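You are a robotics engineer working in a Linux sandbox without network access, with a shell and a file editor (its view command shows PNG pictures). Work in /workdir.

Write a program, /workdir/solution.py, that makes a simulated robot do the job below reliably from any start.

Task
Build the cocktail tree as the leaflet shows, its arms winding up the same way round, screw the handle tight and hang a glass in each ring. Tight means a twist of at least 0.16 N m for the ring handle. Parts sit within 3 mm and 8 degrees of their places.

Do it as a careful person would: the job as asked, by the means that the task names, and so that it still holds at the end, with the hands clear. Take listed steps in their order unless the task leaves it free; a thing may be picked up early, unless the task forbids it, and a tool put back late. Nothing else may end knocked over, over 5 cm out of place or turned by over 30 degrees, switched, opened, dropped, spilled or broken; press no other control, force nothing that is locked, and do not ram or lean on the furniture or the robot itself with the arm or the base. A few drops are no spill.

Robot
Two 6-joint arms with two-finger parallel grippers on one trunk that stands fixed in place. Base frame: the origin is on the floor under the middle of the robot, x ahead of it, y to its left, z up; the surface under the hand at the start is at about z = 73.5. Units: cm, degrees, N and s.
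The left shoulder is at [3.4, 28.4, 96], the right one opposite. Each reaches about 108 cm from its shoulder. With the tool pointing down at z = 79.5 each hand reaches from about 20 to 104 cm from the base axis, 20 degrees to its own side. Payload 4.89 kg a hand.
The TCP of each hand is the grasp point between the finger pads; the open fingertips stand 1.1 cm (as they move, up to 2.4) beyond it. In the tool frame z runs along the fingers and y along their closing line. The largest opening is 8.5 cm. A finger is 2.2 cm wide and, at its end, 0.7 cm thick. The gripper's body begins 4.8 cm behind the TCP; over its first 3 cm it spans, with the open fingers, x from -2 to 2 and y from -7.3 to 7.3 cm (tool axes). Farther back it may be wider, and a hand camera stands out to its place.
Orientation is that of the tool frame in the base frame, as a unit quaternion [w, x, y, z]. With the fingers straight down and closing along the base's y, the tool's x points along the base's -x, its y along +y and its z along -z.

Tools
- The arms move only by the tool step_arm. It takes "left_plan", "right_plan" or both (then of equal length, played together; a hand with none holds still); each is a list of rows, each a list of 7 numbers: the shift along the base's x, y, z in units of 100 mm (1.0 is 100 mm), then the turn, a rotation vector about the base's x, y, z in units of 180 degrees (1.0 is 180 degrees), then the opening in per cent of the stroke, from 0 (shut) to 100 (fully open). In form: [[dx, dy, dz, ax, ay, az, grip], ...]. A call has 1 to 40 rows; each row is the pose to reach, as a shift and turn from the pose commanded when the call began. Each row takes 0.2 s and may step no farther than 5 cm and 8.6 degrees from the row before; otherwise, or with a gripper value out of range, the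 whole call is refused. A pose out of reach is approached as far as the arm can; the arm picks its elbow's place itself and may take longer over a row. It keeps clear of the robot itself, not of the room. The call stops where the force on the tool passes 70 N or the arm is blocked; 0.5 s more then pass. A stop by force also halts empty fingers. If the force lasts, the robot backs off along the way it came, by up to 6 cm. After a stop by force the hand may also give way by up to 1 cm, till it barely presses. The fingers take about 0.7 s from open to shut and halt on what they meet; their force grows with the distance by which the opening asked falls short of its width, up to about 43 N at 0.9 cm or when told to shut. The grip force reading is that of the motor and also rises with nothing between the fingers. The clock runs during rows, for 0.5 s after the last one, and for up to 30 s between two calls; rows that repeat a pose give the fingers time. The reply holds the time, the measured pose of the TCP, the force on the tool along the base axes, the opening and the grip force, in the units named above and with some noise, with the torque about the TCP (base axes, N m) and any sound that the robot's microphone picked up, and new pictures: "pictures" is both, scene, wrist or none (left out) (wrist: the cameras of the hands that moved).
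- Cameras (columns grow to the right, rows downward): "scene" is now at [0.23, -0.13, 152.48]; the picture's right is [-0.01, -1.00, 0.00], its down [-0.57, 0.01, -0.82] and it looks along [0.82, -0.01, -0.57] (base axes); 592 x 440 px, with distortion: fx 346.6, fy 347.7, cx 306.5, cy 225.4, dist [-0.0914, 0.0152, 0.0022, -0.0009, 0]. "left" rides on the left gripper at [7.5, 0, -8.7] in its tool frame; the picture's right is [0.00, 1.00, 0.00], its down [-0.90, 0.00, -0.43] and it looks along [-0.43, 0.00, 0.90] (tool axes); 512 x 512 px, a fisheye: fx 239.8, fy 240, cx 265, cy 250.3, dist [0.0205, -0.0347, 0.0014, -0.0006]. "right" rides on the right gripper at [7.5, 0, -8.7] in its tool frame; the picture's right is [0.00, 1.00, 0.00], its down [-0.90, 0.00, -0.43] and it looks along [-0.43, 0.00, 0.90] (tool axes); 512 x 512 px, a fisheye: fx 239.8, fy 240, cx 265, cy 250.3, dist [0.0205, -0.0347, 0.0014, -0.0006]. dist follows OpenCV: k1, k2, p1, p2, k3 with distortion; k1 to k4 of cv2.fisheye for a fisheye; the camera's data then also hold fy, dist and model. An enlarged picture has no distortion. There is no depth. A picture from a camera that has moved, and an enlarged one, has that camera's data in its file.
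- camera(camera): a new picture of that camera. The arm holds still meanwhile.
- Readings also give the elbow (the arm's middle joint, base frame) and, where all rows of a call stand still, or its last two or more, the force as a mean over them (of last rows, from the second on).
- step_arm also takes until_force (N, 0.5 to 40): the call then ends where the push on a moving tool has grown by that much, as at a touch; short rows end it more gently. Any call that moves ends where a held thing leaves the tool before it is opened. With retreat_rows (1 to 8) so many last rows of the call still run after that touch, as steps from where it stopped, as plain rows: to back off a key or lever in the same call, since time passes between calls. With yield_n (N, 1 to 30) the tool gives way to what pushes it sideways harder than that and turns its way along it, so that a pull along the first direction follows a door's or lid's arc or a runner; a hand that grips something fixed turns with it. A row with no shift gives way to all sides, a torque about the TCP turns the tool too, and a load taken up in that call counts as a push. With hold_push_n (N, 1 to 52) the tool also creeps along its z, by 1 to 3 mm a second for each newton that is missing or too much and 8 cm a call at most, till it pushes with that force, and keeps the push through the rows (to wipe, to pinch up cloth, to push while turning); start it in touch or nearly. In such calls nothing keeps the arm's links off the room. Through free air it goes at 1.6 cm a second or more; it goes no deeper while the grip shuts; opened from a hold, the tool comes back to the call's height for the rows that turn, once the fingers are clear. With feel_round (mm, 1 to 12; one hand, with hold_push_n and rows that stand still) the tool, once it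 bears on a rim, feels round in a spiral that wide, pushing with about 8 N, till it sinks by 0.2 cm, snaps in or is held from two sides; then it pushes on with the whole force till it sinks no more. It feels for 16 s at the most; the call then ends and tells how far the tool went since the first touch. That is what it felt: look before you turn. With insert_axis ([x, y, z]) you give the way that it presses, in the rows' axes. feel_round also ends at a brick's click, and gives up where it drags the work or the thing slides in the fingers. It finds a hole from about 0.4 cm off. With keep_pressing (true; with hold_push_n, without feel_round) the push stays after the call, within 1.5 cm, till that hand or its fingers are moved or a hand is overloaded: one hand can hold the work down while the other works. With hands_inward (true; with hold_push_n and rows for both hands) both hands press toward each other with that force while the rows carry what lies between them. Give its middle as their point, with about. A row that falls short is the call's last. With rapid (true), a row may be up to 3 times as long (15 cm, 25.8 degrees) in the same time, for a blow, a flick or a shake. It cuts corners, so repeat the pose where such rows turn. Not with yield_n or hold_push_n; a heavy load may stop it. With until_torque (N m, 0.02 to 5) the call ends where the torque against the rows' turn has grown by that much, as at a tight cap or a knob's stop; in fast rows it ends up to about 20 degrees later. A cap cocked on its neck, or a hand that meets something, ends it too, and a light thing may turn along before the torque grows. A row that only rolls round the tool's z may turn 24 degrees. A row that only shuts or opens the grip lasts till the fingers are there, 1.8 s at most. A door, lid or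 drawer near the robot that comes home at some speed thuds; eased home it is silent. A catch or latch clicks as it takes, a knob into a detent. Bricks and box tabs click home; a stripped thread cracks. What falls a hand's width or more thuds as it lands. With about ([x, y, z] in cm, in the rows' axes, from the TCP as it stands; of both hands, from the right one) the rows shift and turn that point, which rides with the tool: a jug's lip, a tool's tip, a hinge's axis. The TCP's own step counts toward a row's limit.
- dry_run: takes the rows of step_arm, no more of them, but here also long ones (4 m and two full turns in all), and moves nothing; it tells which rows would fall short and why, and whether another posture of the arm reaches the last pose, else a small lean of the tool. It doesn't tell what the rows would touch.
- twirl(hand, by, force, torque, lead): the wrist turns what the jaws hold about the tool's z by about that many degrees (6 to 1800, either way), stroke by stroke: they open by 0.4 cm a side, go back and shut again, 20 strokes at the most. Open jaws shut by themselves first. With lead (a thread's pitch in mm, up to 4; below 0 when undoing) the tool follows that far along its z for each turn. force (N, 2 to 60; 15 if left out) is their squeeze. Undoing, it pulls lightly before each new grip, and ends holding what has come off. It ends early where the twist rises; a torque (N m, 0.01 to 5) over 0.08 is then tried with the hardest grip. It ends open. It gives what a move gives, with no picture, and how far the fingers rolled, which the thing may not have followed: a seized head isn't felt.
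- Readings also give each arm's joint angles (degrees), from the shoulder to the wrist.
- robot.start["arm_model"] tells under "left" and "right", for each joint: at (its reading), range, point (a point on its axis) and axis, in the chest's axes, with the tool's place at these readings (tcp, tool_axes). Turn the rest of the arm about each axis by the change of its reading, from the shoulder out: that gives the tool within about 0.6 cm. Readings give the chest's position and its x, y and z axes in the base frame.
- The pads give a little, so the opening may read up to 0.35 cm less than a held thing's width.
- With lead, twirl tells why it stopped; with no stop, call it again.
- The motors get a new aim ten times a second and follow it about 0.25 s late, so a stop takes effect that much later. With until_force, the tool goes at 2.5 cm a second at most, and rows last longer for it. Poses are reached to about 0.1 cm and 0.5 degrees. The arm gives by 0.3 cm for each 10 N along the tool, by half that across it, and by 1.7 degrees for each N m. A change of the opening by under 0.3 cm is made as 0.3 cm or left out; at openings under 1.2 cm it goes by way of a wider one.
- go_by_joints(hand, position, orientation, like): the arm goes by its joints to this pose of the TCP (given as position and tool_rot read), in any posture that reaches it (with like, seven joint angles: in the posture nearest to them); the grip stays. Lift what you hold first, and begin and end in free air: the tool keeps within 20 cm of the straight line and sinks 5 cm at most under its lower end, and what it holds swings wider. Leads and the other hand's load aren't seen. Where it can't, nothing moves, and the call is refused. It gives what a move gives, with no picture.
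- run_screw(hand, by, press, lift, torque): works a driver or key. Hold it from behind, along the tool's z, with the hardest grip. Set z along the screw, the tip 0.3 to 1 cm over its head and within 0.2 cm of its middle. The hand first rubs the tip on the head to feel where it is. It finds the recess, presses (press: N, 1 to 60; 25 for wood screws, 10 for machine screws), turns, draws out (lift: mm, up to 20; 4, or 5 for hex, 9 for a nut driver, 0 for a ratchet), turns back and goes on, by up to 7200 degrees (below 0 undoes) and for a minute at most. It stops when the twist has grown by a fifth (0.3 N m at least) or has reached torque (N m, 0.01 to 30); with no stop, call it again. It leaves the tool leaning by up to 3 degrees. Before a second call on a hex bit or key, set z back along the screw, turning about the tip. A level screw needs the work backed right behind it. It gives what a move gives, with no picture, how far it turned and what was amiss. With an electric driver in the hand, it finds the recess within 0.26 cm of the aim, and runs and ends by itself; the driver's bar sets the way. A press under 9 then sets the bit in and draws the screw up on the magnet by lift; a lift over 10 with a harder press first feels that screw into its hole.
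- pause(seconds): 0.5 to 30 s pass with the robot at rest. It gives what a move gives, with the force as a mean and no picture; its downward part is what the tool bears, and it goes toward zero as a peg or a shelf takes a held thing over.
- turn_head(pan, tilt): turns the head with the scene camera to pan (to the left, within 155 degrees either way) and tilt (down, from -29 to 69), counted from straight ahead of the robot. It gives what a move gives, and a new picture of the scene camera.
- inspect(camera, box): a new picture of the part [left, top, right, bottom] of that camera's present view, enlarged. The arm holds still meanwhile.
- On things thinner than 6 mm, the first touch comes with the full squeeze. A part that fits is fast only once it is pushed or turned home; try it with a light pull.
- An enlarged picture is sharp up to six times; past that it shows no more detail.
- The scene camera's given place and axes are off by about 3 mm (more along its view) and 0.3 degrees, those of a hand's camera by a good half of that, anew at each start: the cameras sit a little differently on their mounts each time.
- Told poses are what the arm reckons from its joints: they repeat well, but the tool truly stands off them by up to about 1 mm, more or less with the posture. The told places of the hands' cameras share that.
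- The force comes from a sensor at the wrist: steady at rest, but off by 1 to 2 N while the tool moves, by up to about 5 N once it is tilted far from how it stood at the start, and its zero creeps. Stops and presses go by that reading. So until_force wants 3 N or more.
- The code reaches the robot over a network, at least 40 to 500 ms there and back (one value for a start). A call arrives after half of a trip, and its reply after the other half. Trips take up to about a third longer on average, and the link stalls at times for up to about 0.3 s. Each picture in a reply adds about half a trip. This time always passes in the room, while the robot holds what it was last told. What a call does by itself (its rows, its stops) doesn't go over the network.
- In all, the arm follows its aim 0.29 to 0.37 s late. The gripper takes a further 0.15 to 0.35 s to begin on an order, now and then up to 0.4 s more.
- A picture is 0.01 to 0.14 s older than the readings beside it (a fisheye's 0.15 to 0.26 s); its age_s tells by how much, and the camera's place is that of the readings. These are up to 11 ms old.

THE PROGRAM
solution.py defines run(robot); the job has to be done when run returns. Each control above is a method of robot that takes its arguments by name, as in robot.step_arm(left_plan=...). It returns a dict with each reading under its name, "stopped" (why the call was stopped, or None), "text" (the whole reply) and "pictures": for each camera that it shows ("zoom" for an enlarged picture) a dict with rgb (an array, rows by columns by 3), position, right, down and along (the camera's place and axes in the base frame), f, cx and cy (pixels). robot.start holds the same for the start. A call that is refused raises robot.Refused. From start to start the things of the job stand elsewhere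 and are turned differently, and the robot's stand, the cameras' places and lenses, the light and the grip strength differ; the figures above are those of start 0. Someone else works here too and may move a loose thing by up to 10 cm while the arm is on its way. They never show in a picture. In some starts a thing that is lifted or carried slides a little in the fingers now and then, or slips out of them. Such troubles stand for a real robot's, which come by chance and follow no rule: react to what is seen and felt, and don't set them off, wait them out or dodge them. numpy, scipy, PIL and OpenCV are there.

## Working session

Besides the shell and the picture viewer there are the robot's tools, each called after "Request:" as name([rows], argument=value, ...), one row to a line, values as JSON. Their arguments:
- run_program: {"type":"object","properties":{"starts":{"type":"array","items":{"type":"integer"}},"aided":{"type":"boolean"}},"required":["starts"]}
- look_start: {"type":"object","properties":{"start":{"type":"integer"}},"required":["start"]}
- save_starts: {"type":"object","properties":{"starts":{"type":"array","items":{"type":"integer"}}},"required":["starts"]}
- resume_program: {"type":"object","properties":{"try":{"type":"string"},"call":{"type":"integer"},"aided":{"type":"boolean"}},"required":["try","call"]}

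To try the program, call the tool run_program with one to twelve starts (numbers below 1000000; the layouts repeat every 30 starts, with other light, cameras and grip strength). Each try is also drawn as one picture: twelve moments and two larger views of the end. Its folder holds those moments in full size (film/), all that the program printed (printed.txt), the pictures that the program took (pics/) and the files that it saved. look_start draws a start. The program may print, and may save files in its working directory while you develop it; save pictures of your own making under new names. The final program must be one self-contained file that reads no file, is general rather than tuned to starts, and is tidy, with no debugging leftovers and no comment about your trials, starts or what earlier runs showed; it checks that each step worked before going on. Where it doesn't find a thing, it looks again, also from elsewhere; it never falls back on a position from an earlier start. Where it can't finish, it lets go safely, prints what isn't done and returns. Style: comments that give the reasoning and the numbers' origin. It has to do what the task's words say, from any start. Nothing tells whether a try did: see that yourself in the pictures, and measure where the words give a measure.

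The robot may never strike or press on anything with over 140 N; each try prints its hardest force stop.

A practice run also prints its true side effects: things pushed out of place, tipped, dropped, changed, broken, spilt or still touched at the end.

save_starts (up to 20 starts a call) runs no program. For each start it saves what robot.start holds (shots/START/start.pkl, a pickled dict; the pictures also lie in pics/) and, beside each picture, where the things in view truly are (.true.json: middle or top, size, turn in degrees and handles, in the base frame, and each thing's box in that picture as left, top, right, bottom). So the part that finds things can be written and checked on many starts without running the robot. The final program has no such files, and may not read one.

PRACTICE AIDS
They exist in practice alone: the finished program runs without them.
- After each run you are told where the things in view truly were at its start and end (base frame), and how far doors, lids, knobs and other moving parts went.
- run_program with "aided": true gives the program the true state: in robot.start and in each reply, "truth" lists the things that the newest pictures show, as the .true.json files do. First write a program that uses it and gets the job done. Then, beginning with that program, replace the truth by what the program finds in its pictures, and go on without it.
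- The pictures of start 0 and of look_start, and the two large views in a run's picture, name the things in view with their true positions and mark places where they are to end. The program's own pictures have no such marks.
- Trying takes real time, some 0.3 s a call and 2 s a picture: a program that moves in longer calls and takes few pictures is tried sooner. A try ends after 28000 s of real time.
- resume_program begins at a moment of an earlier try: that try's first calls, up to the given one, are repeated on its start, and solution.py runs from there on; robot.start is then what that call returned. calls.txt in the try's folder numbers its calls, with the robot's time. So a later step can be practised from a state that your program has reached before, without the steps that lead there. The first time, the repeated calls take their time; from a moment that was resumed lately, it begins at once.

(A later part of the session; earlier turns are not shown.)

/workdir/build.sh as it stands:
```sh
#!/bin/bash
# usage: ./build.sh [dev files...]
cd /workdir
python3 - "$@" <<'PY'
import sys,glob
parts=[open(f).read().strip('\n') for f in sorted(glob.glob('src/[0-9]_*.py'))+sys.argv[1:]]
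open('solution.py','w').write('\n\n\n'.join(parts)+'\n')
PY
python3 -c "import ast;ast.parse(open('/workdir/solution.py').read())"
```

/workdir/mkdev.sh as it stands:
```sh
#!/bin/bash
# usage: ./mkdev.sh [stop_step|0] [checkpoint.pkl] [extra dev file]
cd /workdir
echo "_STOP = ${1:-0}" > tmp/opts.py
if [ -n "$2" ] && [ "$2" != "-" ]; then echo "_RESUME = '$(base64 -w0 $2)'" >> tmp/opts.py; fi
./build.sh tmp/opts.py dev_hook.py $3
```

```bash
cd /workdir && sed -n 1,340p src/4_job.py
```

```text
# ---------------------------------------------------------------------------------------------
# The job

TABLE = 73.5          # as told; the mat's top is then measured
WORKSPACE = np.array([[54.0, -62.0], [104.0, 62.0]])    # the part of the table that the hands reach
STACK_TOP = BASE_HEIGHT + sum(kind.height for kind in STACK)

# At this lean the camera looks straight down between the fingers, and the whole hand stays at
# least 0.5 cm behind the post, so it can lead a part all the way down.
STACK_LEAN = -52.0
# Steeper leans need less room round the part, but allow only so much of the post to stand over it.
STACK_LEANS = (STACK_LEAN, STUD_TOP), (-42.0, 10.0), (-34.0, 10.0), (-20.0, 5.0)
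TABLE_LEANS = 0.0, -20.0, -34.0, STACK_LEAN
# With the camera underneath, it sees a glass's foot past the bowl.
GLASS_LEANS = 0.0, 15.0, 30.0, 45.0
YAWS = np.arange(0.0, 360, 6)

JAW_GAP = 2.2         # the jaws open this much wider than the thing they go round
RING_CLEARED = 6.8    # open so wide, the fingers turn freely round the handle's ring of 4.9
HOVER = 2.5           # the fingertips wait this far over a thing while the camera checks on it
LEAST_GAP = 0.5       # between a hand at work and anything else
TOUCH = 4.0           # N; the reading is off by up to 2 while the tool moves
# The tightest fits forgive 0.15 cm, about the cameras' error. After two misses, aim that far aside.
NUDGES = 0.15 * np.array([[0, 0, 0], [0, 0, 0], [1, 0, 0], [-1, 0, 0], [0, 1, 0], [0, -1, 0]])
# N m. The job asks for 0.16; the rest is room for the reading's noise and the thread's friction.
SEATING_TWIST, FINAL_TWIST = 0.2, 0.27
# Scores in wide pictures. Things score over 0.54, print and wood grain up to 0.5.
NEW_FIND, OLD_FIND = 0.52, 0.46
ATTEMPTS = 6          # at each step

Carry = namedtuple('Carry', 'merit gap hand thing goal lean take_yaw give_yaw')


def stack_places():
    """The parts on the post from the bottom up, in the base's frame, the first arm along its x."""
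    parts, height = [], BASE_HEIGHT
    for kind in STACK:
        arms_below = sum(part.kind is ARM for part in parts)
        parts.append(Thing(kind, UP * height, spin(72 * arms_below)))
        height += kind.height
    return parts


def beside_post(poses):
    """From poses over the post, those in which the camera sees past the load down onto the post."""
    # At a lean of -38 the camera is plumb over the load; the post has to be on the camera's side.
    shift = 2.9 * heading(poses[..., 3]) * np.sign(poses[..., 4:] + 38)
    return poses + np.concatenate([shift, 0 * shift[..., :2]], -1)


def tiles(area, z, spacing):
    """The middles of equal tiles, at most `spacing` (x, y) large, that cover an area."""
    counts = np.ceil((area[1] - area[0]) / spacing).astype(int)
    x, y = (np.linspace(low, high, 2 * count + 1)[1::2] for low, high, count in zip(*area, counts))
    return np.stack(np.meshgrid(x, y, [z]), -1).reshape(-1, 3)


class Job:
    def __init__(self, robot):
        self.robot = robot
        self.hands = Hand(robot, 'left'), Hand(robot, 'right')
        self.screwing_hand = None
        self.mat, self.head_error, self.head_lens = TABLE + 0.5, np.zeros(3), None
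        self.area = None                   # the part of the table that is known to be free of clutter
        self.spots = None                  # places on the mat where things may be put down
        self.base, self.built = None, []   # built parts are given in the base's frame
        self.loose, self.doubted = [], []  # doubted: seen from the head, but not from close by

    # -- What is where ------------------------------------------------------------------------

    @property
    def tree(self):
        return [self.base] + [self.on_tree(part) for part in self.built] if self.base else []

    def on_tree(self, part):
        return part.carried(self.base.place, self.base.rot)

    def room(self, *without, tree=True):
        things = [thing for thing in self.loose if thing not in without]
        return Room(things + (self.tree if tree else []), self.mat, self.area)

    def head_look(self, point, radius, others=()):
        lens = self.head_lens
        local = np.array([lens['right'], lens['down'], lens['along']]) @ (point - lens['position'])
        return Picture(enlarge(self.robot, 'scene', lens, local, radius), self.head_error, others)

    def hand_looks(self, area):
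        """Pictures of an area from high over its left and its right half."""
        middle, pictures = np.r_[area.mean(0), self.mat], []
        for hand in self.hands:
            # At this lean the fingers are out of the camera's view of the table.
            hand.travel(np.r_[middle + [-10, 22 * hand.outward, 38], 0, 15], self.room())
            pictures += [hand.look(tile, 19) for tile in tiles(area, self.mat + 3, 26)
                         if (tile - middle)[1] * hand.outward > -15]
            self.rest(hand)
        return pictures

    def missing(self):
        return Counter(KIT + [BASE]) - Counter(thing.kind.standing for thing in self.tree + self.loose)

    def note(self, things):
        """Take note of those things that are still missing."""
        for thing in things:
            if not self.missing()[thing.kind.standing] or crowded(thing, self.loose):
                continue
            if thing.kind is BASE:
                self.base = thing
            else:
                self.loose.append(thing)
            # Things stand free, so the room between them and 4 cm round them holds nothing else.
            # Round a fallen thing the hand needs 7, and it comes from above.
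            margin = 7 if isinstance(thing.kind, Fallen) else 4
            points = np.vstack([thing.skin[:, :2] - margin, thing.skin[:, :2] + margin,
                                *([] if self.area is None else self.area)])
            self.area = np.array([points.min(0), points.max(0)])

    def survey(self):
        """Find the base, if it is not yet known, and all that is not yet on the tree."""
        def seek(pictures, area):
            for picture in pictures:
                picture.others = self.tree + self.loose
            return take_stock(pictures, self.missing(), area, self.mat, NEW_FIND)

        def seen_again(thing):
            # The head camera is off by up to 0.8 cm at the mat's ends.
            return settle(min(pictures, key=lambda picture: picture.off_centre(thing.middle)), thing, 0.9)

        near = WORKSPACE if self.area is None else self.area
        # Nothing is moved by more than 10 cm, of which the area's margin already covers 4.
        wide = np.clip(near + [[-6], [6]], *WORKSPACE)
        # A picture is 48 cm wide; they overlap by an arm's length, so each thing is whole in one.
        pictures = [self.head_look(tile, 24, self.tree) for tile in tiles(wide, self.mat + 3, [50, 35])]
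        last_seen, self.loose = [(thing, seen_again(thing)) for thing in self.loose], []
        self.note(seen for _, seen in last_seen if seen.score > OLD_FIND)
        self.note(thing for thing in seek(pictures, near) if not crowded(thing, self.doubted))
        # What the tree hides is taken to be where it was.
        self.note(thing for thing, seen in last_seen if seen.score > 0.9 * UNSEEN)
        if self.area is None:
            raise Setback('nothing of the kit is to be seen')
        if self.missing():
            self.note(seek(self.hand_looks(wide), wide))
        if self.missing():
            print('not seen:', ', '.join(kind.name for kind in self.missing().elements()))

    def get_bearings(self):
        for hand in self.hands:
            hand.go(hand.pose + RISE * max(0, self.mat + 32 - hand.pose[2]), hand.rest, pace=FAST)
        # From the head, the middle of the hands' reach on the table lies 42 degrees down.
        self.head_lens = self.robot.turn_head(pan=0, tilt=42)['pictures']['scene']
        self.survey()
        if not self.base:
            raise Setback('the base is not to be seen')
        # The kit's own extent, 4 cm inside the area, is sure to be on the mat.
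        self.spots = tiles(self.area + [[5], [-5]], 0, 5)

    def calibrate(self, hand):
        """Measure one flat part from all round: the differences tell how the camera is mounted."""
        flat = [thing for thing in self.loose if thing.kind in (ARM, SPACER, COLLAR)]
        room = self.room()

        def views(thing):
            plane = bearing(thing.place - hand.shoulder)
            poses = np.array([[0, 0, 0, plane + yaw, lean] for yaw, lean in
                              ((0, 10), (0, 35), (90, 0), (-90, 0), (140, STACK_LEAN), (-140, STACK_LEAN))], float)
            # From 18 cm, about as far as the camera is from things at work.
            poses[:, :3] = thing.middle - attitude(poses) @ (hand.camera_place + 18 * hand.camera_axes[2])
            return poses[hand.clearance(poses, room, hand.opening) > 2]

        thing = max(flat, key=lambda thing: len(views(thing)) - 0.05 * level_distance(thing.place, hand.shoulder))
        rows, places, seen = [], [], thing
        for pose in sorted(map(hand.unwound, views(thing)), key=lambda pose: abs(pose[3] - 1)):
            hand.travel(pose, room)
            seen, picture = hand.measure(seen, 1.0 if rows else 2.5, rise=0.6 if rows else 1.0)
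            if seen.score < 0.5:
                raise Setback(f'the {thing.kind.name} is not where it was')
            # Distance comes from apparent size alone, so it counts less than direction.
            sight = unit(seen.middle - picture.eye)
            weight = np.eye(3) - 0.6 * np.outer(sight, sight)
            rows.append(weight @ np.c_[np.eye(3), -hand.rot])
            places.append(weight @ seen.middle)
        solution = np.linalg.lstsq(np.vstack(rows), np.concatenate(places))[0]
        misfit = np.abs(np.vstack(rows) @ solution - np.concatenate(places)).max()
        if len(rows) < 3 or misfit > 0.25:
            raise Setback(f'the {hand.side} camera\'s views disagree')
        hand.mount_error = hand.mount_error + solution[3:]
        # The same part tells the mat's height and by how much the head camera is off.
        shift = solution[:3] - thing.middle
        self.mat, self.head_error = self.mat + shift[2], self.head_error + shift
        self.base, *self.loose = (other.shifted(shift) for other in (self.base, *self.loose))
        self.rest(hand)

    def find_tree(self, reach):
        """Fit the whole tree to a head picture, when it may have been shifted or turned."""
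        parts = [part for part in self.built if part.kind in STACK]
        solids = BASE.solids + [Fitted(solid, part) for part in parts for solid in part.kind.solids]
        kind = Kind('tree', solids, period=360 * any(part.kind is ARM for part in parts))
        tree = Thing(kind, self.base.place, self.base.rot)
        picture = self.head_look(tree.middle, kind.size + reach, self.loose)
        tree = search(picture, tree, reach, 0.5, np.arange(-36, 37, 4) if kind.period else (0,))
        tree = refine([picture], tree, 0.4)
        if tree.score < 0.3:
            raise Setback('the tree is not to be seen')
        # Within the head camera's error, the last close look is the better measure.
        moved, turned = level_distance(tree.place, self.base.place) > 0.6, abs(wrap(tree.yaw - self.base.yaw)) > 2
        self.base = Thing(BASE, (tree if moved else self.base).place, (tree if turned else self.base).rot)

    def find_post(self, hand, reach=0.7, turn=8.0):
        """Measure the post's end with a hand's camera, and so the base's place and turn."""
        end, top = POST_END, self.built[-1] if self.built else None
        if top and top.place[2] + top.kind.height > POST_TOP:
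            # The top part covers the post's taper, and shows its place just as well.
            end = Kind('post', [STUD, Fitted(top.kind.solids[0], top)], period=72 * (top.kind is ARM))
        seen, _ = hand.measure(Thing(end, self.base.place, self.base.rot), reach, turn,
                               others=[hand.held] if hand.load else [])
        if seen.score < 0.35:
            raise Setback('the post is not where it was')
        self.base = Thing(BASE, seen.place, seen.rot)

    def check_load(self, hand):
        """Measure where the load sits in the fingers now."""
        expected = hand.held
        seen, picture = hand.measure(expected, 0.7, rise=0.3, tilt=3)
        if seen.score < 0.3:
            raise Setback(f'the {seen.kind.name} is not where it should be in the fingers')
        # It was upright when taken, and a tilt under 1.5 degrees is within the picture's error.
        if seen.rot[:, 2] @ expected.rot[:, 2] > np.cos(np.radians(1.5)):
            rot = spin(seen.yaw - expected.yaw) @ expected.rot
            steady = refine([picture], Thing(seen.kind.detail, seen.middle - rot @ seen.kind.middle, rot), 0.1, rise=0.3)
            seen = Thing(seen.kind, steady.place, steady.rot)
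        if seen.kind is GLASS:
            # The foot is what has to pass the ring, and it hangs 10 cm from the fingers.
            seen.place = refine([picture], Thing(FOOT, seen.place, seen.rot), 0.1).place
        hand.load = seen.seen_from(hand.place, hand.rot)

    # -- Taking and giving --------------------------------------------------------------------

    def rest(self, hand):
        hand.travel(hand.rest, self.room())

    def plan(self, things, goal, lift, leans, hands=None, on_post=False):
        """A roomy way to take one of the things and lower it by `lift` onto the goal, if there is one.

        The leans are trusted to keep a hand clear of the tree while it works on the post. To right
        a fallen thing, the hand swings from its lean to the opposite one.
        """
        def gaps(hand, thing, lean, room, lift, aside=False):
            rises = np.linspace(0, lift, 2 + int(lift / 4))[:, None, None] * RISE
            poses = grip_poses(thing, thing.yaw + YAWS, lean) + rises
            if aside:
                poses = np.vstack([poses, beside_post(poses[-1:])])
            gap = hand.clearance(poses.reshape(-1, 5), room, thing.kind.width + JAW_GAP).reshape(len(poses), -1).min(0)
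            # Leave room to correct the yaw and the place by a little.
            spare, roll, _, _ = hand.posture(poses)
            return np.minimum.reduce([gap, 2 * spare.min(0) - 1, (ROLL_LIMIT - 4 - np.abs(roll).max(0)) / 3]), roll[0]

        def carries(thing):
            kind, righting = thing.kind, thing.kind is not goal.kind
            room, goal_room = self.room(thing, tree=kind is not BASE), self.room(thing, tree=not on_post)
            for hand, lean in itertools.product(hands or self.hands, leans):
                take, take_roll = gaps(hand, thing, lean, room, kind.bite + HOVER)
                if kind is HANDLE or isinstance(kind, Fallen):
                    take[YAWS % 180 != 0] = -9             # with its ring or its length between the fingers
                if righting:
                    take[YAWS != 180 * (lean > 0)] = -9    # from the side of its top
                if kind is BASE:
                    take[YAWS % 36 != 18] = -9             # with one pad on a side of the post
                if take.max() < LEAST_GAP:
                    continue
                give, give_roll = gaps(hand, goal, -lean if righting else lean, goal_room, lift, on_post)
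                both = np.minimum(np.minimum(take[:, None], give), 3.0)
                if kind is BASE or goal.kind.period == 360:
                    both[YAWS[:, None] != YAWS] = -9       # these must arrive at the goal's yaw
                # Of equally roomy ways, the plainest: little lean, little turning, the nearer hand.
                merit = (both - 0.002 * np.abs(take_roll[:, None] - give_roll) - 0.01 * abs(lean)
                         - 0.01 * level_distance(thing.place, hand.shoulder) - 9 * (both < LEAST_GAP))
                i, j = np.unravel_index(merit.argmax(), merit.shape)
                if both[i, j] >= LEAST_GAP:
                    yield Carry(merit[i, j], both[i, j], hand, thing, goal, lean, thing.yaw + YAWS[i], goal.yaw + YAWS[j])

        best = [max(carries(thing), key=lambda carry: carry.merit, default=None) for thing in things]
        # Given room enough, the farthest thing goes first: the growing tree will be in its way.
        return max(filter(None, best), default=None,
                   key=lambda carry: min(carry.gap, 1.4) + 0.005 * level_distance(carry.thing.place, 0))

    def confirm(self, hand, thing):
        """The thing under the hand, measured closely. If it is not as thought, note what is there."""
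        kind, fallen = thing.kind, isinstance(thing.kind, Fallen)
        # A fallen thing may lie across the mat's edge.
        seen, _ = hand.measure(thing, 1.2, rise=0.6 * fallen, tilt=4.0 * fallen)
        agrees = seen.score > 0.5
        if agrees and kind is ARM:
            # Its hole looks the same after a fifth of a turn; a wider picture shows which way it points.
            pointing = search(hand.look(seen.place, ARM_LENGTH + 3, [hand]), seen, 0.1, 0.2, np.arange(0, 360, 72))
            agrees, seen = abs(wrap(pointing.yaw - seen.yaw)) < 1, Thing(ARM, seen.place, pointing.rot, seen.score)
        if agrees:
            return seen
        if kind.standing.hold:
            seen = find_upset(hand.look(thing.middle, kind.size + 3, [hand]), thing)
        self.loose.remove(thing)
        if seen.score > 0.5:
            self.loose.append(seen)
        else:
            self.doubted.append(thing)
        raise Setback(f'the {kind.name} is not as it was')

    def take(self, carry):
        """Take a loose thing and lift it clear."""
        hand, thing, kind = carry.hand, carry.thing, carry.thing.kind
        hover = (kind.bite + HOVER) * RISE
        hand.opening = kind.width + JAW_GAP
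        hand.travel(grip_poses(thing, carry.take_yaw, carry.lean) + hover, self.room())
        seen = self.confirm(hand, thing)
        pose = grip_poses(seen, carry.take_yaw + wrap(seen.yaw - thing.yaw), carry.lean)
        self.grip(hand, seen, pose)
        self.loose.remove(thing)
        hand.go(pose + hover, pace=SLOW)
        if not hand.grips:
            raise Setback(f'the {kind.name} did not come along')

    def grip(self, hand, thing, pose):
        kind = thing.kind
        hand.go(pose + (kind.bite + 0.5) * RISE)
        if hand.move(pose, pace=SLOW, until_force=TOUCH):
            # A touch at the very end is the mat; any higher, a finger has met something.
            short = hand.place[2] - pose[2]
            hand.go(hand.pose + RISE * (0.25 if short < 0.25 else kind.bite + HOVER))
            if short >= 0.25:
                raise Setback(f'a finger met something beside the {kind.name}')
        # Glass gets about 30 N rather than the full 43.
        hand.set_opening(kind.width - 0.9 if kind.standing is GLASS else 0)
        hand.load, hand.source = thing.seen_from(hand.place, hand.rot), (thing, pose[3])
        hand.load.place[1] = 0    # the jaws centre it
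        if not hand.grips:
            self.release(hand)
            raise Setback(f'the fingers missed the {kind.name}')

    def release(self, hand):
        """Open and draw back along the fingers, till their tips are clear."""
        kind, hand.load = hand.load.kind, None
        hand.set_opening(kind.width + JAW_GAP)
```

```bash
cd /workdir && sed -n 341,700p src/4_job.py
```

```text
        hand.go(hand.pose + 0.5 * RISE + np.r_[-(kind.bite + 4) * hand.rot[:, 2], 0, 0])

    def lower(self, hand, goal, yaw=None, force=TOUCH):
        """Lower the load until it rests on something; returns how far over the goal that is."""
        height = np.inf
        while True:
            hand.move(hand.pose_for(goal, yaw) - 0.5 * RISE, pace=SLOW, until_force=force)
            before, height = height, hand.held.place[2] - goal.place[2]
            # A brush on the way also stops the hand, but only once.
            if height < 0.3 or before - height < 0.15 or not hand.grips:
                return height

    def seats(self, hand, goal, yaw, force, slack):
        """Whether the load goes down to within `slack` of the goal. If not, it is lifted again."""
        over, start = hand.pose, hand.held.place[2]
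        height = self.lower(hand, goal, yaw, force)
        if not hand.grips:
            # What slips out once it is well in drops home by itself.
            if start - hand.held.place[2] > 2:
                return True
            raise Setback(f'the {goal.kind.name} is lost on the way down')
        if abs(height) > slack:
            hand.go(over)
        return abs(height) <= slack

    def put_down(self, hand, spot, yaw):
        """Set the load on the mat."""
        hand.travel(hand.pose_for(spot, yaw) + (spot.kind.bite + HOVER) * RISE, self.room())
        self.lower(hand, spot, yaw)
        self.loose.append(Thing(spot.kind, spot.place, spin(hand.held.yaw)))
        self.release(hand)

    def free_spots(self, kind, thing):
        """Roomy spots for a kind, away from the tree's arms; first those nearest to the thing."""
        room, places = self.room(thing), self.spots + UP * self.mat
        places = places[level_distance(places, self.base.place) > ARM_LENGTH + 8]
        spots = (Thing(kind, place, spin(turn)) for place in places[level_distance(places, thing.place).argsort()]
                 for turn in np.arange(0, kind.period or 1, 60))
        return [spot for spot in spots if room.nearest.query(spot.skin)[0].min() > 3.5]

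    def relay(self, thing, onward):
        """Move a thing to a spot from which `onward` plans a roomy way. Tells whether there is one."""
        kind = thing.kind
        for spot in self.free_spots(kind, thing):
            carry = self.plan([thing], spot, kind.bite + HOVER, GLASS_LEANS if kind is GLASS else TABLE_LEANS)
            way = carry and onward(spot)
            if way and way.gap > 1:
                self.take(carry)
                self.put_down(carry.hand, spot, None if kind.period == 360 else carry.give_yaw)
                return True
        return False

    def stand_up(self, fallen):
        """Right a fallen thing, or else lay it where that can be done. Tells whether there is a way."""
        inside = fallen.kind.inside

        def righting(thing):
            carries = (self.plan([thing], spot, spot.kind.bite + HOVER, (-inside.tilt / 2, inside.tilt / 2))
                       for spot in self.free_spots(inside.kind, thing)[:4])
            return next(filter(None, carries), None)

        carry = righting(fallen)
        if not carry:
            return self.relay(fallen, righting)
        self.take(carry)
        hand = carry.hand
        hand.load, hand.source = inside.carried(hand.load.place, hand.load.rot), (carry.goal, carry.give_yaw)
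        self.put_down(hand, *hand.source)
        return True

    def fetch(self, goal, lift, leans, hands=None, on_post=False):
        """Find a thing of the goal's kind and take it in a grip that can lower it onto the goal."""
        for _ in range(5):
            self.clear_hands()
            self.survey()
            if any(self.stand_up(thing) for thing in self.loose if isinstance(thing.kind, Fallen)):
                continue
            things = [thing for thing in self.loose if thing.kind is goal.kind]
            carry = self.plan(things, goal, lift, leans, hands, on_post)
            if carry:
                self.take(carry)
                return carry
            if not any(self.relay(thing, lambda spot: self.plan([spot], goal, lift, leans, hands, on_post))
                       for thing in things):
                break
        raise Setback(f'there is no {goal.kind.name} that a hand can bring to its place')

    # -- The steps ----------------------------------------------------------------------------

    def draw_base_near(self):
        """Screwing needs the hand upright over the post; bring the base just within that reach."""
        hand = self.screwing_hand = min(self.hands, key=lambda hand: level_distance(self.base.place, hand.shoulder))
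        homeward = unit((hand.shoulder - self.base.place) * [1, 1, 0])
        shifts = np.arange(0, 15, 0.1)[:, None] * homeward
        top = grip_poses(Thing(HANDLE, self.base.place + UP * (STUD_TOP + 0.8)), 0, 0)
        # With 2.3 cm of reach to spare there, the hands also get to the far rings.
        shift = shifts[np.argmax(hand.posture(top + np.c_[shifts, 0 * shifts[:, :2]])[0] > 2.3)]

        def carry_to(goal):
            carry = self.plan([self.base], goal, 1, [STACK_LEAN], [hand], on_post=True)
            if not carry:
                raise Setback('the hand cannot get at the post')
            return carry

        carry = carry_to(self.base.shifted(shift))
        hand.opening = BASE.width + JAW_GAP
        # From here the camera looks straight down on the post.
        view = grip_poses(self.base, carry.take_yaw, STACK_LEAN) + (BASE.bite + HOVER) * RISE
        view[:3] -= 2.5 * heading(carry.take_yaw)
        hand.travel(view, self.room())
        self.find_post(hand, reach=1.5, turn=36)
        # The first arm takes the post's side that is nearest to the robot. Turned square to the robot
        # (by 25 degrees at most), it leaves the two far rings well to the left and right of the post.
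        askew = wrap(self.base.yaw - 180, 72)
        self.base.rot = spin(180 + askew)
        goal = Thing(BASE, self.base.place + shift, spin(180 + askew - np.clip(askew, -25, 25)))
        pose = grip_poses(self.base, carry_to(goal).take_yaw, STACK_LEAN)
        hand.travel(pose + (BASE.bite + HOVER) * RISE, self.room())
        self.grip(hand, self.base, pose)
        try:
            # The arm gives 0.3 cm under the base's kilogram.
            hand.go(pose + RISE, hand.pose_for(goal) + RISE, pace=SLOW)
            self.lower(hand, goal, force=7)
        finally:
            self.base = Thing(BASE, [*hand.held.place[:2], self.mat], goal.rot)
            self.release(hand)

    def bring_over_post(self, hand, part, yaw, nudge):
        """Line the load up just over the stud, by one look at both. Returns its place on the tree."""
        lift = (STUD_TOP + 0.7 - part.place[2]) * RISE
        hand.travel(beside_post(hand.pose_for(self.on_tree(part), yaw) + lift), self.room())
        self.check_load(hand)
        self.find_post(hand)
        goal = self.on_tree(part).shifted(spin(hand.pose[3]) @ nudge)
        hand.go(hand.pose_for(goal, yaw) + lift, pace=SLOW)
        return goal

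    def thread(self, part):
        """Put the next part on the post and lead it down to its seat."""
        kind = part.kind
        leans = [lean for lean, most in STACK_LEANS if STUD_TOP - part.place[2] - kind.height < most]
        carry = self.fetch(self.on_tree(part), STUD_TOP + 0.7 - part.place[2], leans, on_post=True)
        hand, yaw = carry.hand, None if kind is ARM else carry.give_yaw
        for nudge in NUDGES:
            if self.seats(hand, self.bring_over_post(hand, part, yaw, nudge), yaw, force=7, slack=0.3):
                break
        else:
            raise Setback(f'the {kind.name} does not go down the post')
        self.built.append(part)
        self.release(hand)

    def start_handle(self):
        """Stand the handle on the stud and turn it till the thread holds it."""
        part = Thing(HANDLE, UP * STACK_TOP)
        hand = self.fetch(self.on_tree(part), STUD_TOP + 0.7 - STACK_TOP, [0], [self.screwing_hand], True).hand
        # Wound back so far, the wrist has room for three quarters of a turn.
        yaw = hand.posture(grip_poses(self.on_tree(part), 0, 0))[2] + 160
        for nudge in NUDGES:
            goal = self.bring_over_post(hand, part, yaw, nudge)
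            over, hanging = hand.pose, hand.reading('wrist_force')[2]
            # The thread begins 0.85 cm over the seat; on the stud's tip the handle stays 1.45 over it.
            if self.seats(hand, goal.shifted(0.7 * UP), yaw, force=5, slack=0.4):
                # The arm gives 0.03 cm a newton: a push of 6 N for the first turn, then a light pull.
                hand.go(hand.pose - 0.2 * RISE)
                for _ in range(2):
                    hand.roll(-135, 5, about=(hand.held.place - hand.place).tolist())
                hand.go(hand.pose + 0.35 * RISE)
                if hand.reading('wrist_force')[2] < hanging - 2.5:
                    break
                hand.go(hand.pose + RISE, over)
        else:
            raise Setback('the handle does not catch the thread')
        hand.go(hand.pose - 0.2 * RISE)
        self.built.append(Thing(HANDLE, UP * (hand.held.place[2] - self.mat), spin(hand.pose[3] - self.base.yaw)))
        hand.load = None
        hand.set_opening(RING_CLEARED)

    def turn_handle(self, angle, step, torque):
        """One grip and clockwise turn of the handle. Tells whether the twist grew to `torque`."""
        hand, handle = self.screwing_hand, self.on_tree(self.built[-1])
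        pose = grip_poses(handle, handle.yaw, 0)
        plane = hand.posture(pose)[2]
        # The ring looks the same after half a turn; this choice leaves the wrist room for the stroke.
        middle = plane + angle / 2 - 20 * (angle < 180)
        pose[3] = middle + wrap(pose[3] - middle, 180)
        if level_distance(hand.place, pose[:3]) > 1:
            hand.opening = RING_CLEARED
            hand.travel(pose, self.room())
        hand.take_measured_pose()
        hand.go(pose)
        hand.set_opening(0)
        if abs(hand.reading('width') - HANDLE.width) > 0.4:
            hand.set_opening(RING_CLEARED)
            raise Setback('the fingers missed the handle')
        height = hand.place[2]
        stopped = hand.roll(-angle, step, until_torque=torque)
        # The handle draws the hand down with it.
        self.built[-1] = Thing(HANDLE, self.built[-1].place + UP * (hand.place[2] - height),
                               spin(hand.pose[3] - self.base.yaw))
        hand.set_opening(RING_CLEARED)
        return bool(stopped) and 'torque' in stopped

    def steady_base(self, hand):
        """Press the shut fingers on the marble, so that the tree cannot turn with the handle."""
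        marble, room = Kind('marble', BASE.solids[:1]), self.room()
        # From under the rings, 5 cm from the post: well inside the base's foot, so it cannot tip.
        poses = np.array([grip_poses(Thing(marble, self.base.place + 5 * heading(yaw)), yaw, lean)
                          for yaw in YAWS for lean in (-42, STACK_LEAN)])
        merit = (np.minimum(hand.clearance(poses + 2 * RISE, room, 0), 1.5)
                 - 0.005 * np.abs(wrap(poses[:, 3] - bearing(hand.shoulder - self.base.place))))
        pose = poses[merit.argmax()]
        hand.set_opening(0)
        hand.travel(pose + 2 * RISE, room)
        free = hand.reading('wrist_force')[2]
        hand.move(pose - 0.5 * RISE, pace=SLOW, until_force=TOUCH)
        hand.go(hand.pose - 0.35 * RISE)    # the arm gives way to that with about 15 N
        if hand.reading('wrist_force')[2] < free + 5:
            raise Setback('the fingers do not bear on the base')

    def tighten_handle(self):
        helper, = set(self.hands) - {self.screwing_hand}
        try:
            self.steady_base(helper)
            # It has 0.85 cm to go, at 0.08 cm a half turn. A slow stroke confirms that it has seated.
            if not any(self.turn_handle(180, 6, SEATING_TWIST) and self.turn_handle(60, 2, FINAL_TWIST)
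                       for _ in range(16)):
                raise Setback('the handle does not come tight')
        finally:
            helper.go(helper.pose + 2.5 * RISE)
        self.screwing_hand.take_measured_pose()
        self.clear_hands()
        self.find_tree(reach=2)

    def hang_glass(self, arm):
        """Pass a glass's foot through the arm's ring and lower it till its bowl rests there."""
        ring = self.on_tree(Thing(RING, arm.world(ARM_RING.centre)))
        drop, lift = UP * (RING_HEIGHT - GLASS_DROP), GLASS_DROP + 1.5
        carry = self.fetch(Thing(GLASS, ring.place + drop), lift, GLASS_LEANS)
        hand, yaw = carry.hand, carry.give_yaw
        for nudge in NUDGES:
            hand.travel(hand.pose_for(Thing(GLASS, ring.place + drop), yaw) + lift * RISE, self.room())
            self.check_load(hand)
            ring, _ = hand.measure(ring, 1.2, rise=0.2)
            if ring.score < 0.4:
                raise Setback('the ring is not where it was')
            goal = Thing(GLASS, ring.place + drop + spin(yaw) @ nudge)
            hand.go(hand.pose_for(goal, yaw) + lift * RISE, pace=SLOW)
            if self.seats(hand, goal, yaw, TOUCH, slack=0.6):
                break
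        else:
            raise Setback('the glass does not go into its ring')
        self.built.append(goal.seen_from(self.base.place, self.base.rot))
        self.release(hand)
        if hand.measure(goal, 0.7, rise=0.3, tilt=5)[0].score < 0.25:
            self.built.pop()
            raise Setback('the glass does not hang in its ring')

    # -- The whole ----------------------------------------------------------------------------

    def clear_hands(self):
        """Put back what a hand still holds, and bring both to rest."""
        for hand in self.hands:
            if hand.load:
                hand.set_opening(hand.opening)    # time for emptied fingers to shut
            if hand.load and not hand.grips:
                print(f'the {hand.load.kind.name} has slipped out of the fingers')
                self.loose.append(hand.source[0])    # the best guess until the next look
                self.release(hand)
            if hand.load:
                self.put_down(hand, *hand.source)
            if np.abs(hand.pose - hand.rest).max() > 1:
                self.rest(hand)

    def attempt(self, step, *arguments):
        """Whether a step gets done. After a setback the hands are cleared and it is begun anew."""
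        for count in range(ATTEMPTS):
            try:
                if count and self.base:
                    self.clear_hands()
                    self.find_tree(reach=10)
                    self.survey()
                step(*arguments)
                return True
            except (Setback, self.robot.Refused) as setback:
                print(f'setback: {setback}')
        return False

    def let_go(self):
        """Stand what is still held on whatever is under it, and draw back."""
        for hand in self.hands:
            if hand.load:
                hand.move(hand.pose - RISE * (hand.held.place[2] - TABLE), pace=SLOW, until_force=TOUCH)
                self.release(hand)
        self.clear_hands()

    def build(self):
        parts = stack_places()
        steps = [('find the kit', self.get_bearings)]
        steps += [(f'check the {hand.side} camera', self.calibrate, hand) for hand in self.hands]
        steps += [('bring the base within reach', self.draw_base_near)]
        steps += [(f'put on a {part.kind.name}', self.thread, part) for part in parts]
        steps += [('start the handle', self.start_handle), ('tighten the handle', self.tighten_handle)]
        # From the lowest ring up, so that no glass stands over the ring being filled.
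        steps += [('hang a glass', self.hang_glass, part) for part in parts if part.kind is ARM]
        steps += [('clear the hands', self.clear_hands)]
        while steps and self.attempt(*steps[0][1:]):
            steps.pop(0)
        if steps:
            if not self.attempt(self.clear_hands):
                self.attempt(self.let_go)
            print('not done:', '; '.join(step[0] for step in steps))
        else:
            print('the tree is built, its handle is tight and all five glasses hang')


def run(robot):
    Job(robot).build()
```

```bash
cd /workdir && cat dev_hook.py devlib.py; ls runs | tail -30
```

```text
# ======== DEV HOOK ========
import time as _time, pickle as _pickle, base64 as _b64, traceback as _tb, sys as _sys
np.set_printoptions(precision=2, suppress=True, linewidth=220)
_D = dict(calls=0, truth=[], n=0, t0=_time.time(), clock=0, job=None)
_KINDS = {k.name: k for k in (BASE, POST_END, SLEEVE, SPACER, ARM, COLLAR, HANDLE, GLASS, RING)}
class _Proxy:
    def __init__(s, r): s._r = r; s.start = r.start; s.Refused = r.Refused
    def __getattr__(s, name):
        f = getattr(s._r, name)
        def g(**kw):
            r = f(**kw); _D['calls'] += 1; _D['clock'] = r.get('clock', _D['clock'])
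            if r.get('truth'): _D['truth'] = r['truth']
            snd = [l[:120] for l in r.get('text', '').split('\n') if any(w in l.lower() for w in ('sound', 'heard', 'thud', 'crack', 'click', 'microphone'))]
            if snd: print('      SOUND', snd)
            if name not in ('step_arm', 'inspect', 'turn_head', 'pause'): print('   ', name, {k: v for k, v in kw.items()}, '->', r['text'][:400].replace('\n', ' | '))
            return r
        return g
_play = Hand.play
def _play2(self, poses, **o):
    r = _play(self, poses, **o)
    err = self.place - poses[-1][:3]
    print('  c%d %s %s n%d %s e%s F%s T%s w%.2f/%.0f %s' % (_D['calls'], self.side[0], poses[-1], len(poses), o or '', err, self.reading('wrist_force'), self.reading('wrist_torque'), self.reading('width'), self.reading('grasp_force'), (r or '').replace('the force on the tool changed by as much as was asked','FORCE').replace('the commanded pose now lies','')[:100]))
    return r
Hand.play = _play2
_roll = Hand.roll
def _roll2(self, angle, step, **o):
    r = _roll(self, angle, step, **o)
    print('  c%d SCREW %d -> %s F%s T%s %s' % (_D['calls'], angle, self.pose, self.reading('wrist_force'), self.reading('wrist_torque'), (r or '')[:70]))
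    return r
Hand.roll = _roll2
def _truth_err(t):
    name = {'glass': 'cordial glass'}.get(t.kind.name, t.kind.name); best = ''
    c = []
    for x in _D['truth']:
        if isinstance(x, dict) and x.get('name') == name and 'centre' in x: c.append(t.middle - np.array(x['centre']))
    return min(c, key=np.linalg.norm) if c else ''
def _overlay(pic, things, tag):
    im = np.ascontiguousarray(pic.rgb[..., ::-1]).copy()
    for t in things:
        pts, _ = t.outline(pic.eye, max(0.05, 6 / pic.scale(t.middle)), [o for o in pic.others if o is not t])
        for u in pic.project(pts): cv2.circle(im, (int(u[0] * 8), int(u[1] * 8)), 6, (0, 0, 255), -1, cv2.LINE_AA, 3)
    cv2.putText(im, tag, (5, 18), 0, 0.55, (255, 255, 0), 2, cv2.LINE_AA)
    cv2.imwrite('ov_%03d.jpg' % _D['calls'], im, [1, 88])
_locate = locate
def locate(picture, thing, *a, **k):
    t = _locate(picture, thing, *a, **k)
    print('  c%d SEE %s %s yaw %.1f tilt %.1f score %.2f moved %s %.1f truth-err %s' % (_D['calls'], t.kind.name, t.place, t.yaw, t.tilt, t.score, t.place - thing.place, wrap(t.yaw - thing.yaw), _truth_err(t)))
    _overlay(picture, [t], 'c%d %s %.2f' % (_D['calls'], t.kind.name, t.score))
    return t
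_find_tree = Job.find_tree
def _find_tree2(self, reach):
    t0 = _time.time(); global refine; r0 = refine
    def r(pics, t, *a):
        s = r0(pics, t, *a); print('  c%d SEE tree %s yaw %.1f score %.2f was %s %.1f %.1fs' % (_D['calls'], s.place, s.yaw, s.score, self.base.place, self.base.yaw, _time.time() - t0)); _overlay(pics[0], [s], 'c%d tree' % _D['calls']); return s
    refine = r
    try: _find_tree(self, reach)
    finally: refine = r0
Job.find_tree = _find_tree2
_check = Job.check_load
def _check2(self, hand):
    a = hand.load; _check(self, hand); b = hand.load
    print('      LOAD %s shift %s turn %s held %s err %s' % (b.kind.name, b.place - a.place, np.degrees(Rotation.from_matrix(b.rot @ a.rot.T).as_rotvec()), hand.held.place, _truth_err(hand.held)))
Job.check_load = _check2
_survey = Job.survey
def _survey2(self):
    t0 = _time.time(); old = list(self.loose); _survey(self)
    same = [t for t in self.loose if any(o.kind is t.kind and level_distance(o.place, t.place) < 1 for o in old)]
    print('  c%d STOCK %.1fs kept %d (min %.2f) new:' % (_D['calls'], _time.time() - t0, len(same), min([t.score for t in same] + [1])), ' '.join('%s%s(%.1f,%.1f,%.0f|%.2f)' % ('F' * isinstance(t.kind, Fallen), t.kind.name.split()[-1][:3], *t.place[:2], t.yaw, t.score) for t in self.loose if t not in same))
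Job.survey = _survey2
_upset = find_upset
def find_upset(picture, thing):
    t = _upset(picture, thing)
    print('  c%d UPSET %s %s dir %.0f tilt %.1f w %.2f score %.2f' % (_D['calls'], t.kind.name, t.place, t.yaw, getattr(t.kind, 'inside', t).tilt, t.kind.width, t.score))
    _overlay(picture, [t], 'c%d upset %.2f' % (_D['calls'], t.score))
    return t
_take = Job.take
def _take2(self, c):
    print('      TAKE %s %s %s -> %s %s lean %.0f yaw %.0f->%.0f gap %.1f' % (c.hand.side, c.thing.kind.name, c.thing.place, c.goal.kind.name, c.goal.place, c.lean, c.take_yaw, c.give_yaw, c.gap))
    _take(self, c)
Job.take = _take2
def _enc(o):
    if isinstance(o, Thing) and isinstance(o.kind, Fallen):
        r = Rotation.from_matrix(o.kind.inside.rot).as_euler('zyz', degrees=True)
        return ('T', (o.kind.standing.name, r[1], r[0]), o.place.tolist(), o.rot.tolist())
    if isinstance(o, Thing): return ('T', o.kind.name, o.place.tolist(), o.rot.tolist())
    if isinstance(o, Hand): return ('H', o.side)
    if isinstance(o, list): return [_enc(x) for x in o]
    if isinstance(o, dict) and 'rgb' in o: return {**o, 'rgb': o['rgb'].shape}
    return o
def _dec(o, job):
    if isinstance(o, tuple) and isinstance(o[0], str) and o[0] == 'T': return Thing(_KINDS[o[1]] if isinstance(o[1], str) else Fallen(_KINDS[o[1][0]], *o[1][1:]), o[2], np.array(o[3]))
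    if isinstance(o, tuple) and isinstance(o[0], str) and o[0] == 'H': return job.hands[o[1] == 'right']
    if isinstance(o, list): return [_dec(x, job) for x in o]
    if isinstance(o, dict) and 'rgb' in o: return {**o, 'rgb': np.zeros(o['rgb'], np.uint8)}
    return o
_HF = ('load', 'opening', 'aim', 'pose', 'lens', 'camera_place', 'camera_axes', 'mount_error')
def _checkpoint(job):
    st = dict(job={k: _enc(v) for k, v in vars(job).items() if k not in ('robot', 'hands')}, hands=[{k: _enc(getattr(h, k)) for k in _HF} for h in job.hands], calls=_D['calls'], n=_D['n'])
    open('ck_%03d.pkl' % _D['calls'], 'wb').write(_pickle.dumps(st))
_attempt = Job.attempt
_RESUME = globals().get('_RESUME')
def _attempt2(self, step, *a):
    _D['n'] += 1
    if _RESUME and _D['n'] <= _D['skip']: return True
    print('STEP %d %s %s  [call %d, clock %.0f, real %.0f]' % (_D['n'], step.__name__, ' '.join(getattr(getattr(x, 'kind', None), 'name', getattr(x, 'side', '')) for x in a), _D['calls'], _D['clock'], _time.time() - _D['t0']))
    r = _attempt(self, step, *a)
    if step.__name__ == 'calibrate': print('  mount', a[0].mount_error, 'mat %.2f' % self.mat, 'head', self.head_error)
    if r: _checkpoint(self)
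    if _D['n'] == globals().get('_STOP'): raise SystemExit
    return r
Job.attempt = _attempt2
_init = Job.__init__
def _init2(self, robot):
    if _RESUME:
        st = _pickle.loads(_b64.b64decode(_RESUME))
        robot.start = dict(robot.start); robot.start['pictures'] = {s: _dec(h['lens'], None) for s, h in zip(('left', 'right'), st['hands'])}
    _init(self, robot); _D['job'] = self
    if _RESUME:
        for k, v in st['job'].items(): setattr(self, k, _dec(v, self))
        self.area = np.array(self.area)
        if self.spots is None: self.spots = tiles(np.array([[68., -30], [93, 46]]), 0, 5)
        for h, d in zip(self.hands, st['hands']):
            for k, v in d.items(): setattr(h, k, _dec(v, self))
        _D['calls'], _D['skip'] = st['calls'], st['n']
Job.__init__ = _init2
_run = run
def run(robot):
    try: _run(_Proxy(robot))
    except SystemExit: pass
    except Exception: _tb.print_exc(file=_sys.stdout)
    print('END calls %d clock %.0f real %.0f' % (_D['calls'], _D['clock'], _time.time() - _D['t0']))
import glob,json,types,sys
import numpy as np, cv2
from PIL import Image
def source():
    m=types.ModuleType('S')
    src='\n\n'.join(open(f).read() for f in sorted(glob.glob('/workdir/src/[0-9]_*.py')))
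    open('/workdir/tmp/_all.py','w').write(src)
    exec(compile(src,'/workdir/tmp/_all.py','exec'),m.__dict__)
    return m
def load(f):
    f=f[:-4] if f.endswith('.png') else f
    p=json.load(open(f+'.json'));p['rgb']=np.array(Image.open(f+'.png').convert('RGB'));return p
def draw(pic,things,z=1,label=True):
    im=cv2.resize(pic.rgb,None,fx=z,fy=z,interpolation=cv2.INTER_CUBIC)
    for t in things:
        pts,_=t.outline(pic.eye,max(0.05,5/pic.scale(t.middle)/z),[o for o in pic.others])
        for u in (pic.project(pts)+0.5)*z-0.5:
            cv2.circle(im,(int(u[0]*8),int(u[1]*8)),6,(255,0,0),-1,cv2.LINE_AA,3)
        if label:
            u=pic.project(t.place)*z
            cv2.putText(im,'%s %.2f'%(t.kind.name[-6:],t.score),(int(u[0])-30,int(u[1])+28),0,0.42,(0,0,255),1,cv2.LINE_AA)
    return im
def from_ck(S,f,start='shots/0/start.pkl'):
    import pickle
    class R: pass
    R.start=pickle.load(open(start,'rb'))
    J=S.Job(R);st=pickle.load(open(f,'rb'))
    K={k.name:k for k in vars(S).values() if isinstance(k,S.Kind)};K['ring handle']=S.HANDLE
    def dec(o):
        if isinstance(o,tuple) and isinstance(o[0],str) and o[0]=='T': return S.Thing(K[o[1]] if isinstance(o[1],str) else S.Fallen(K[o[1][0]],*o[1][1:]),o[2],np.array(o[3]))
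        if isinstance(o,tuple) and isinstance(o[0],str) and o[0]=='H': return J.hands[o[1]=='right']
        if isinstance(o,list): return [dec(x) for x in o]
        return o
    for k,v in st['job'].items(): setattr(J,k,dec(v))
    for h,d in zip(J.hands,st['hands']):
        for k,v in d.items(): setattr(h,k,dec(v))
    J.area=np.array(J.area)
    if J.spots is None: J.spots=S.tiles(np.array([[68.,-30],[93,46]]),0,5)
    return J
005_start3
005_start4
005_start5
005_start6
005_start7
005_start8
006_start0
007_start0
008_start3
009_start23
009_start5
009_start9
010_start0
011_start0
012_start0
013_start0
014_start0
015_start0
016_start0
017_start0
018_start0
019_start0
020_start0
021_start0
022_start0
023_start31
023_start32
023_start33
023_start34
024_start31
```

```bash
cd /workdir && ./mkdev.sh 0 - && wc -l solution.py && nproc
```

```text
1732 solution.py
2
```

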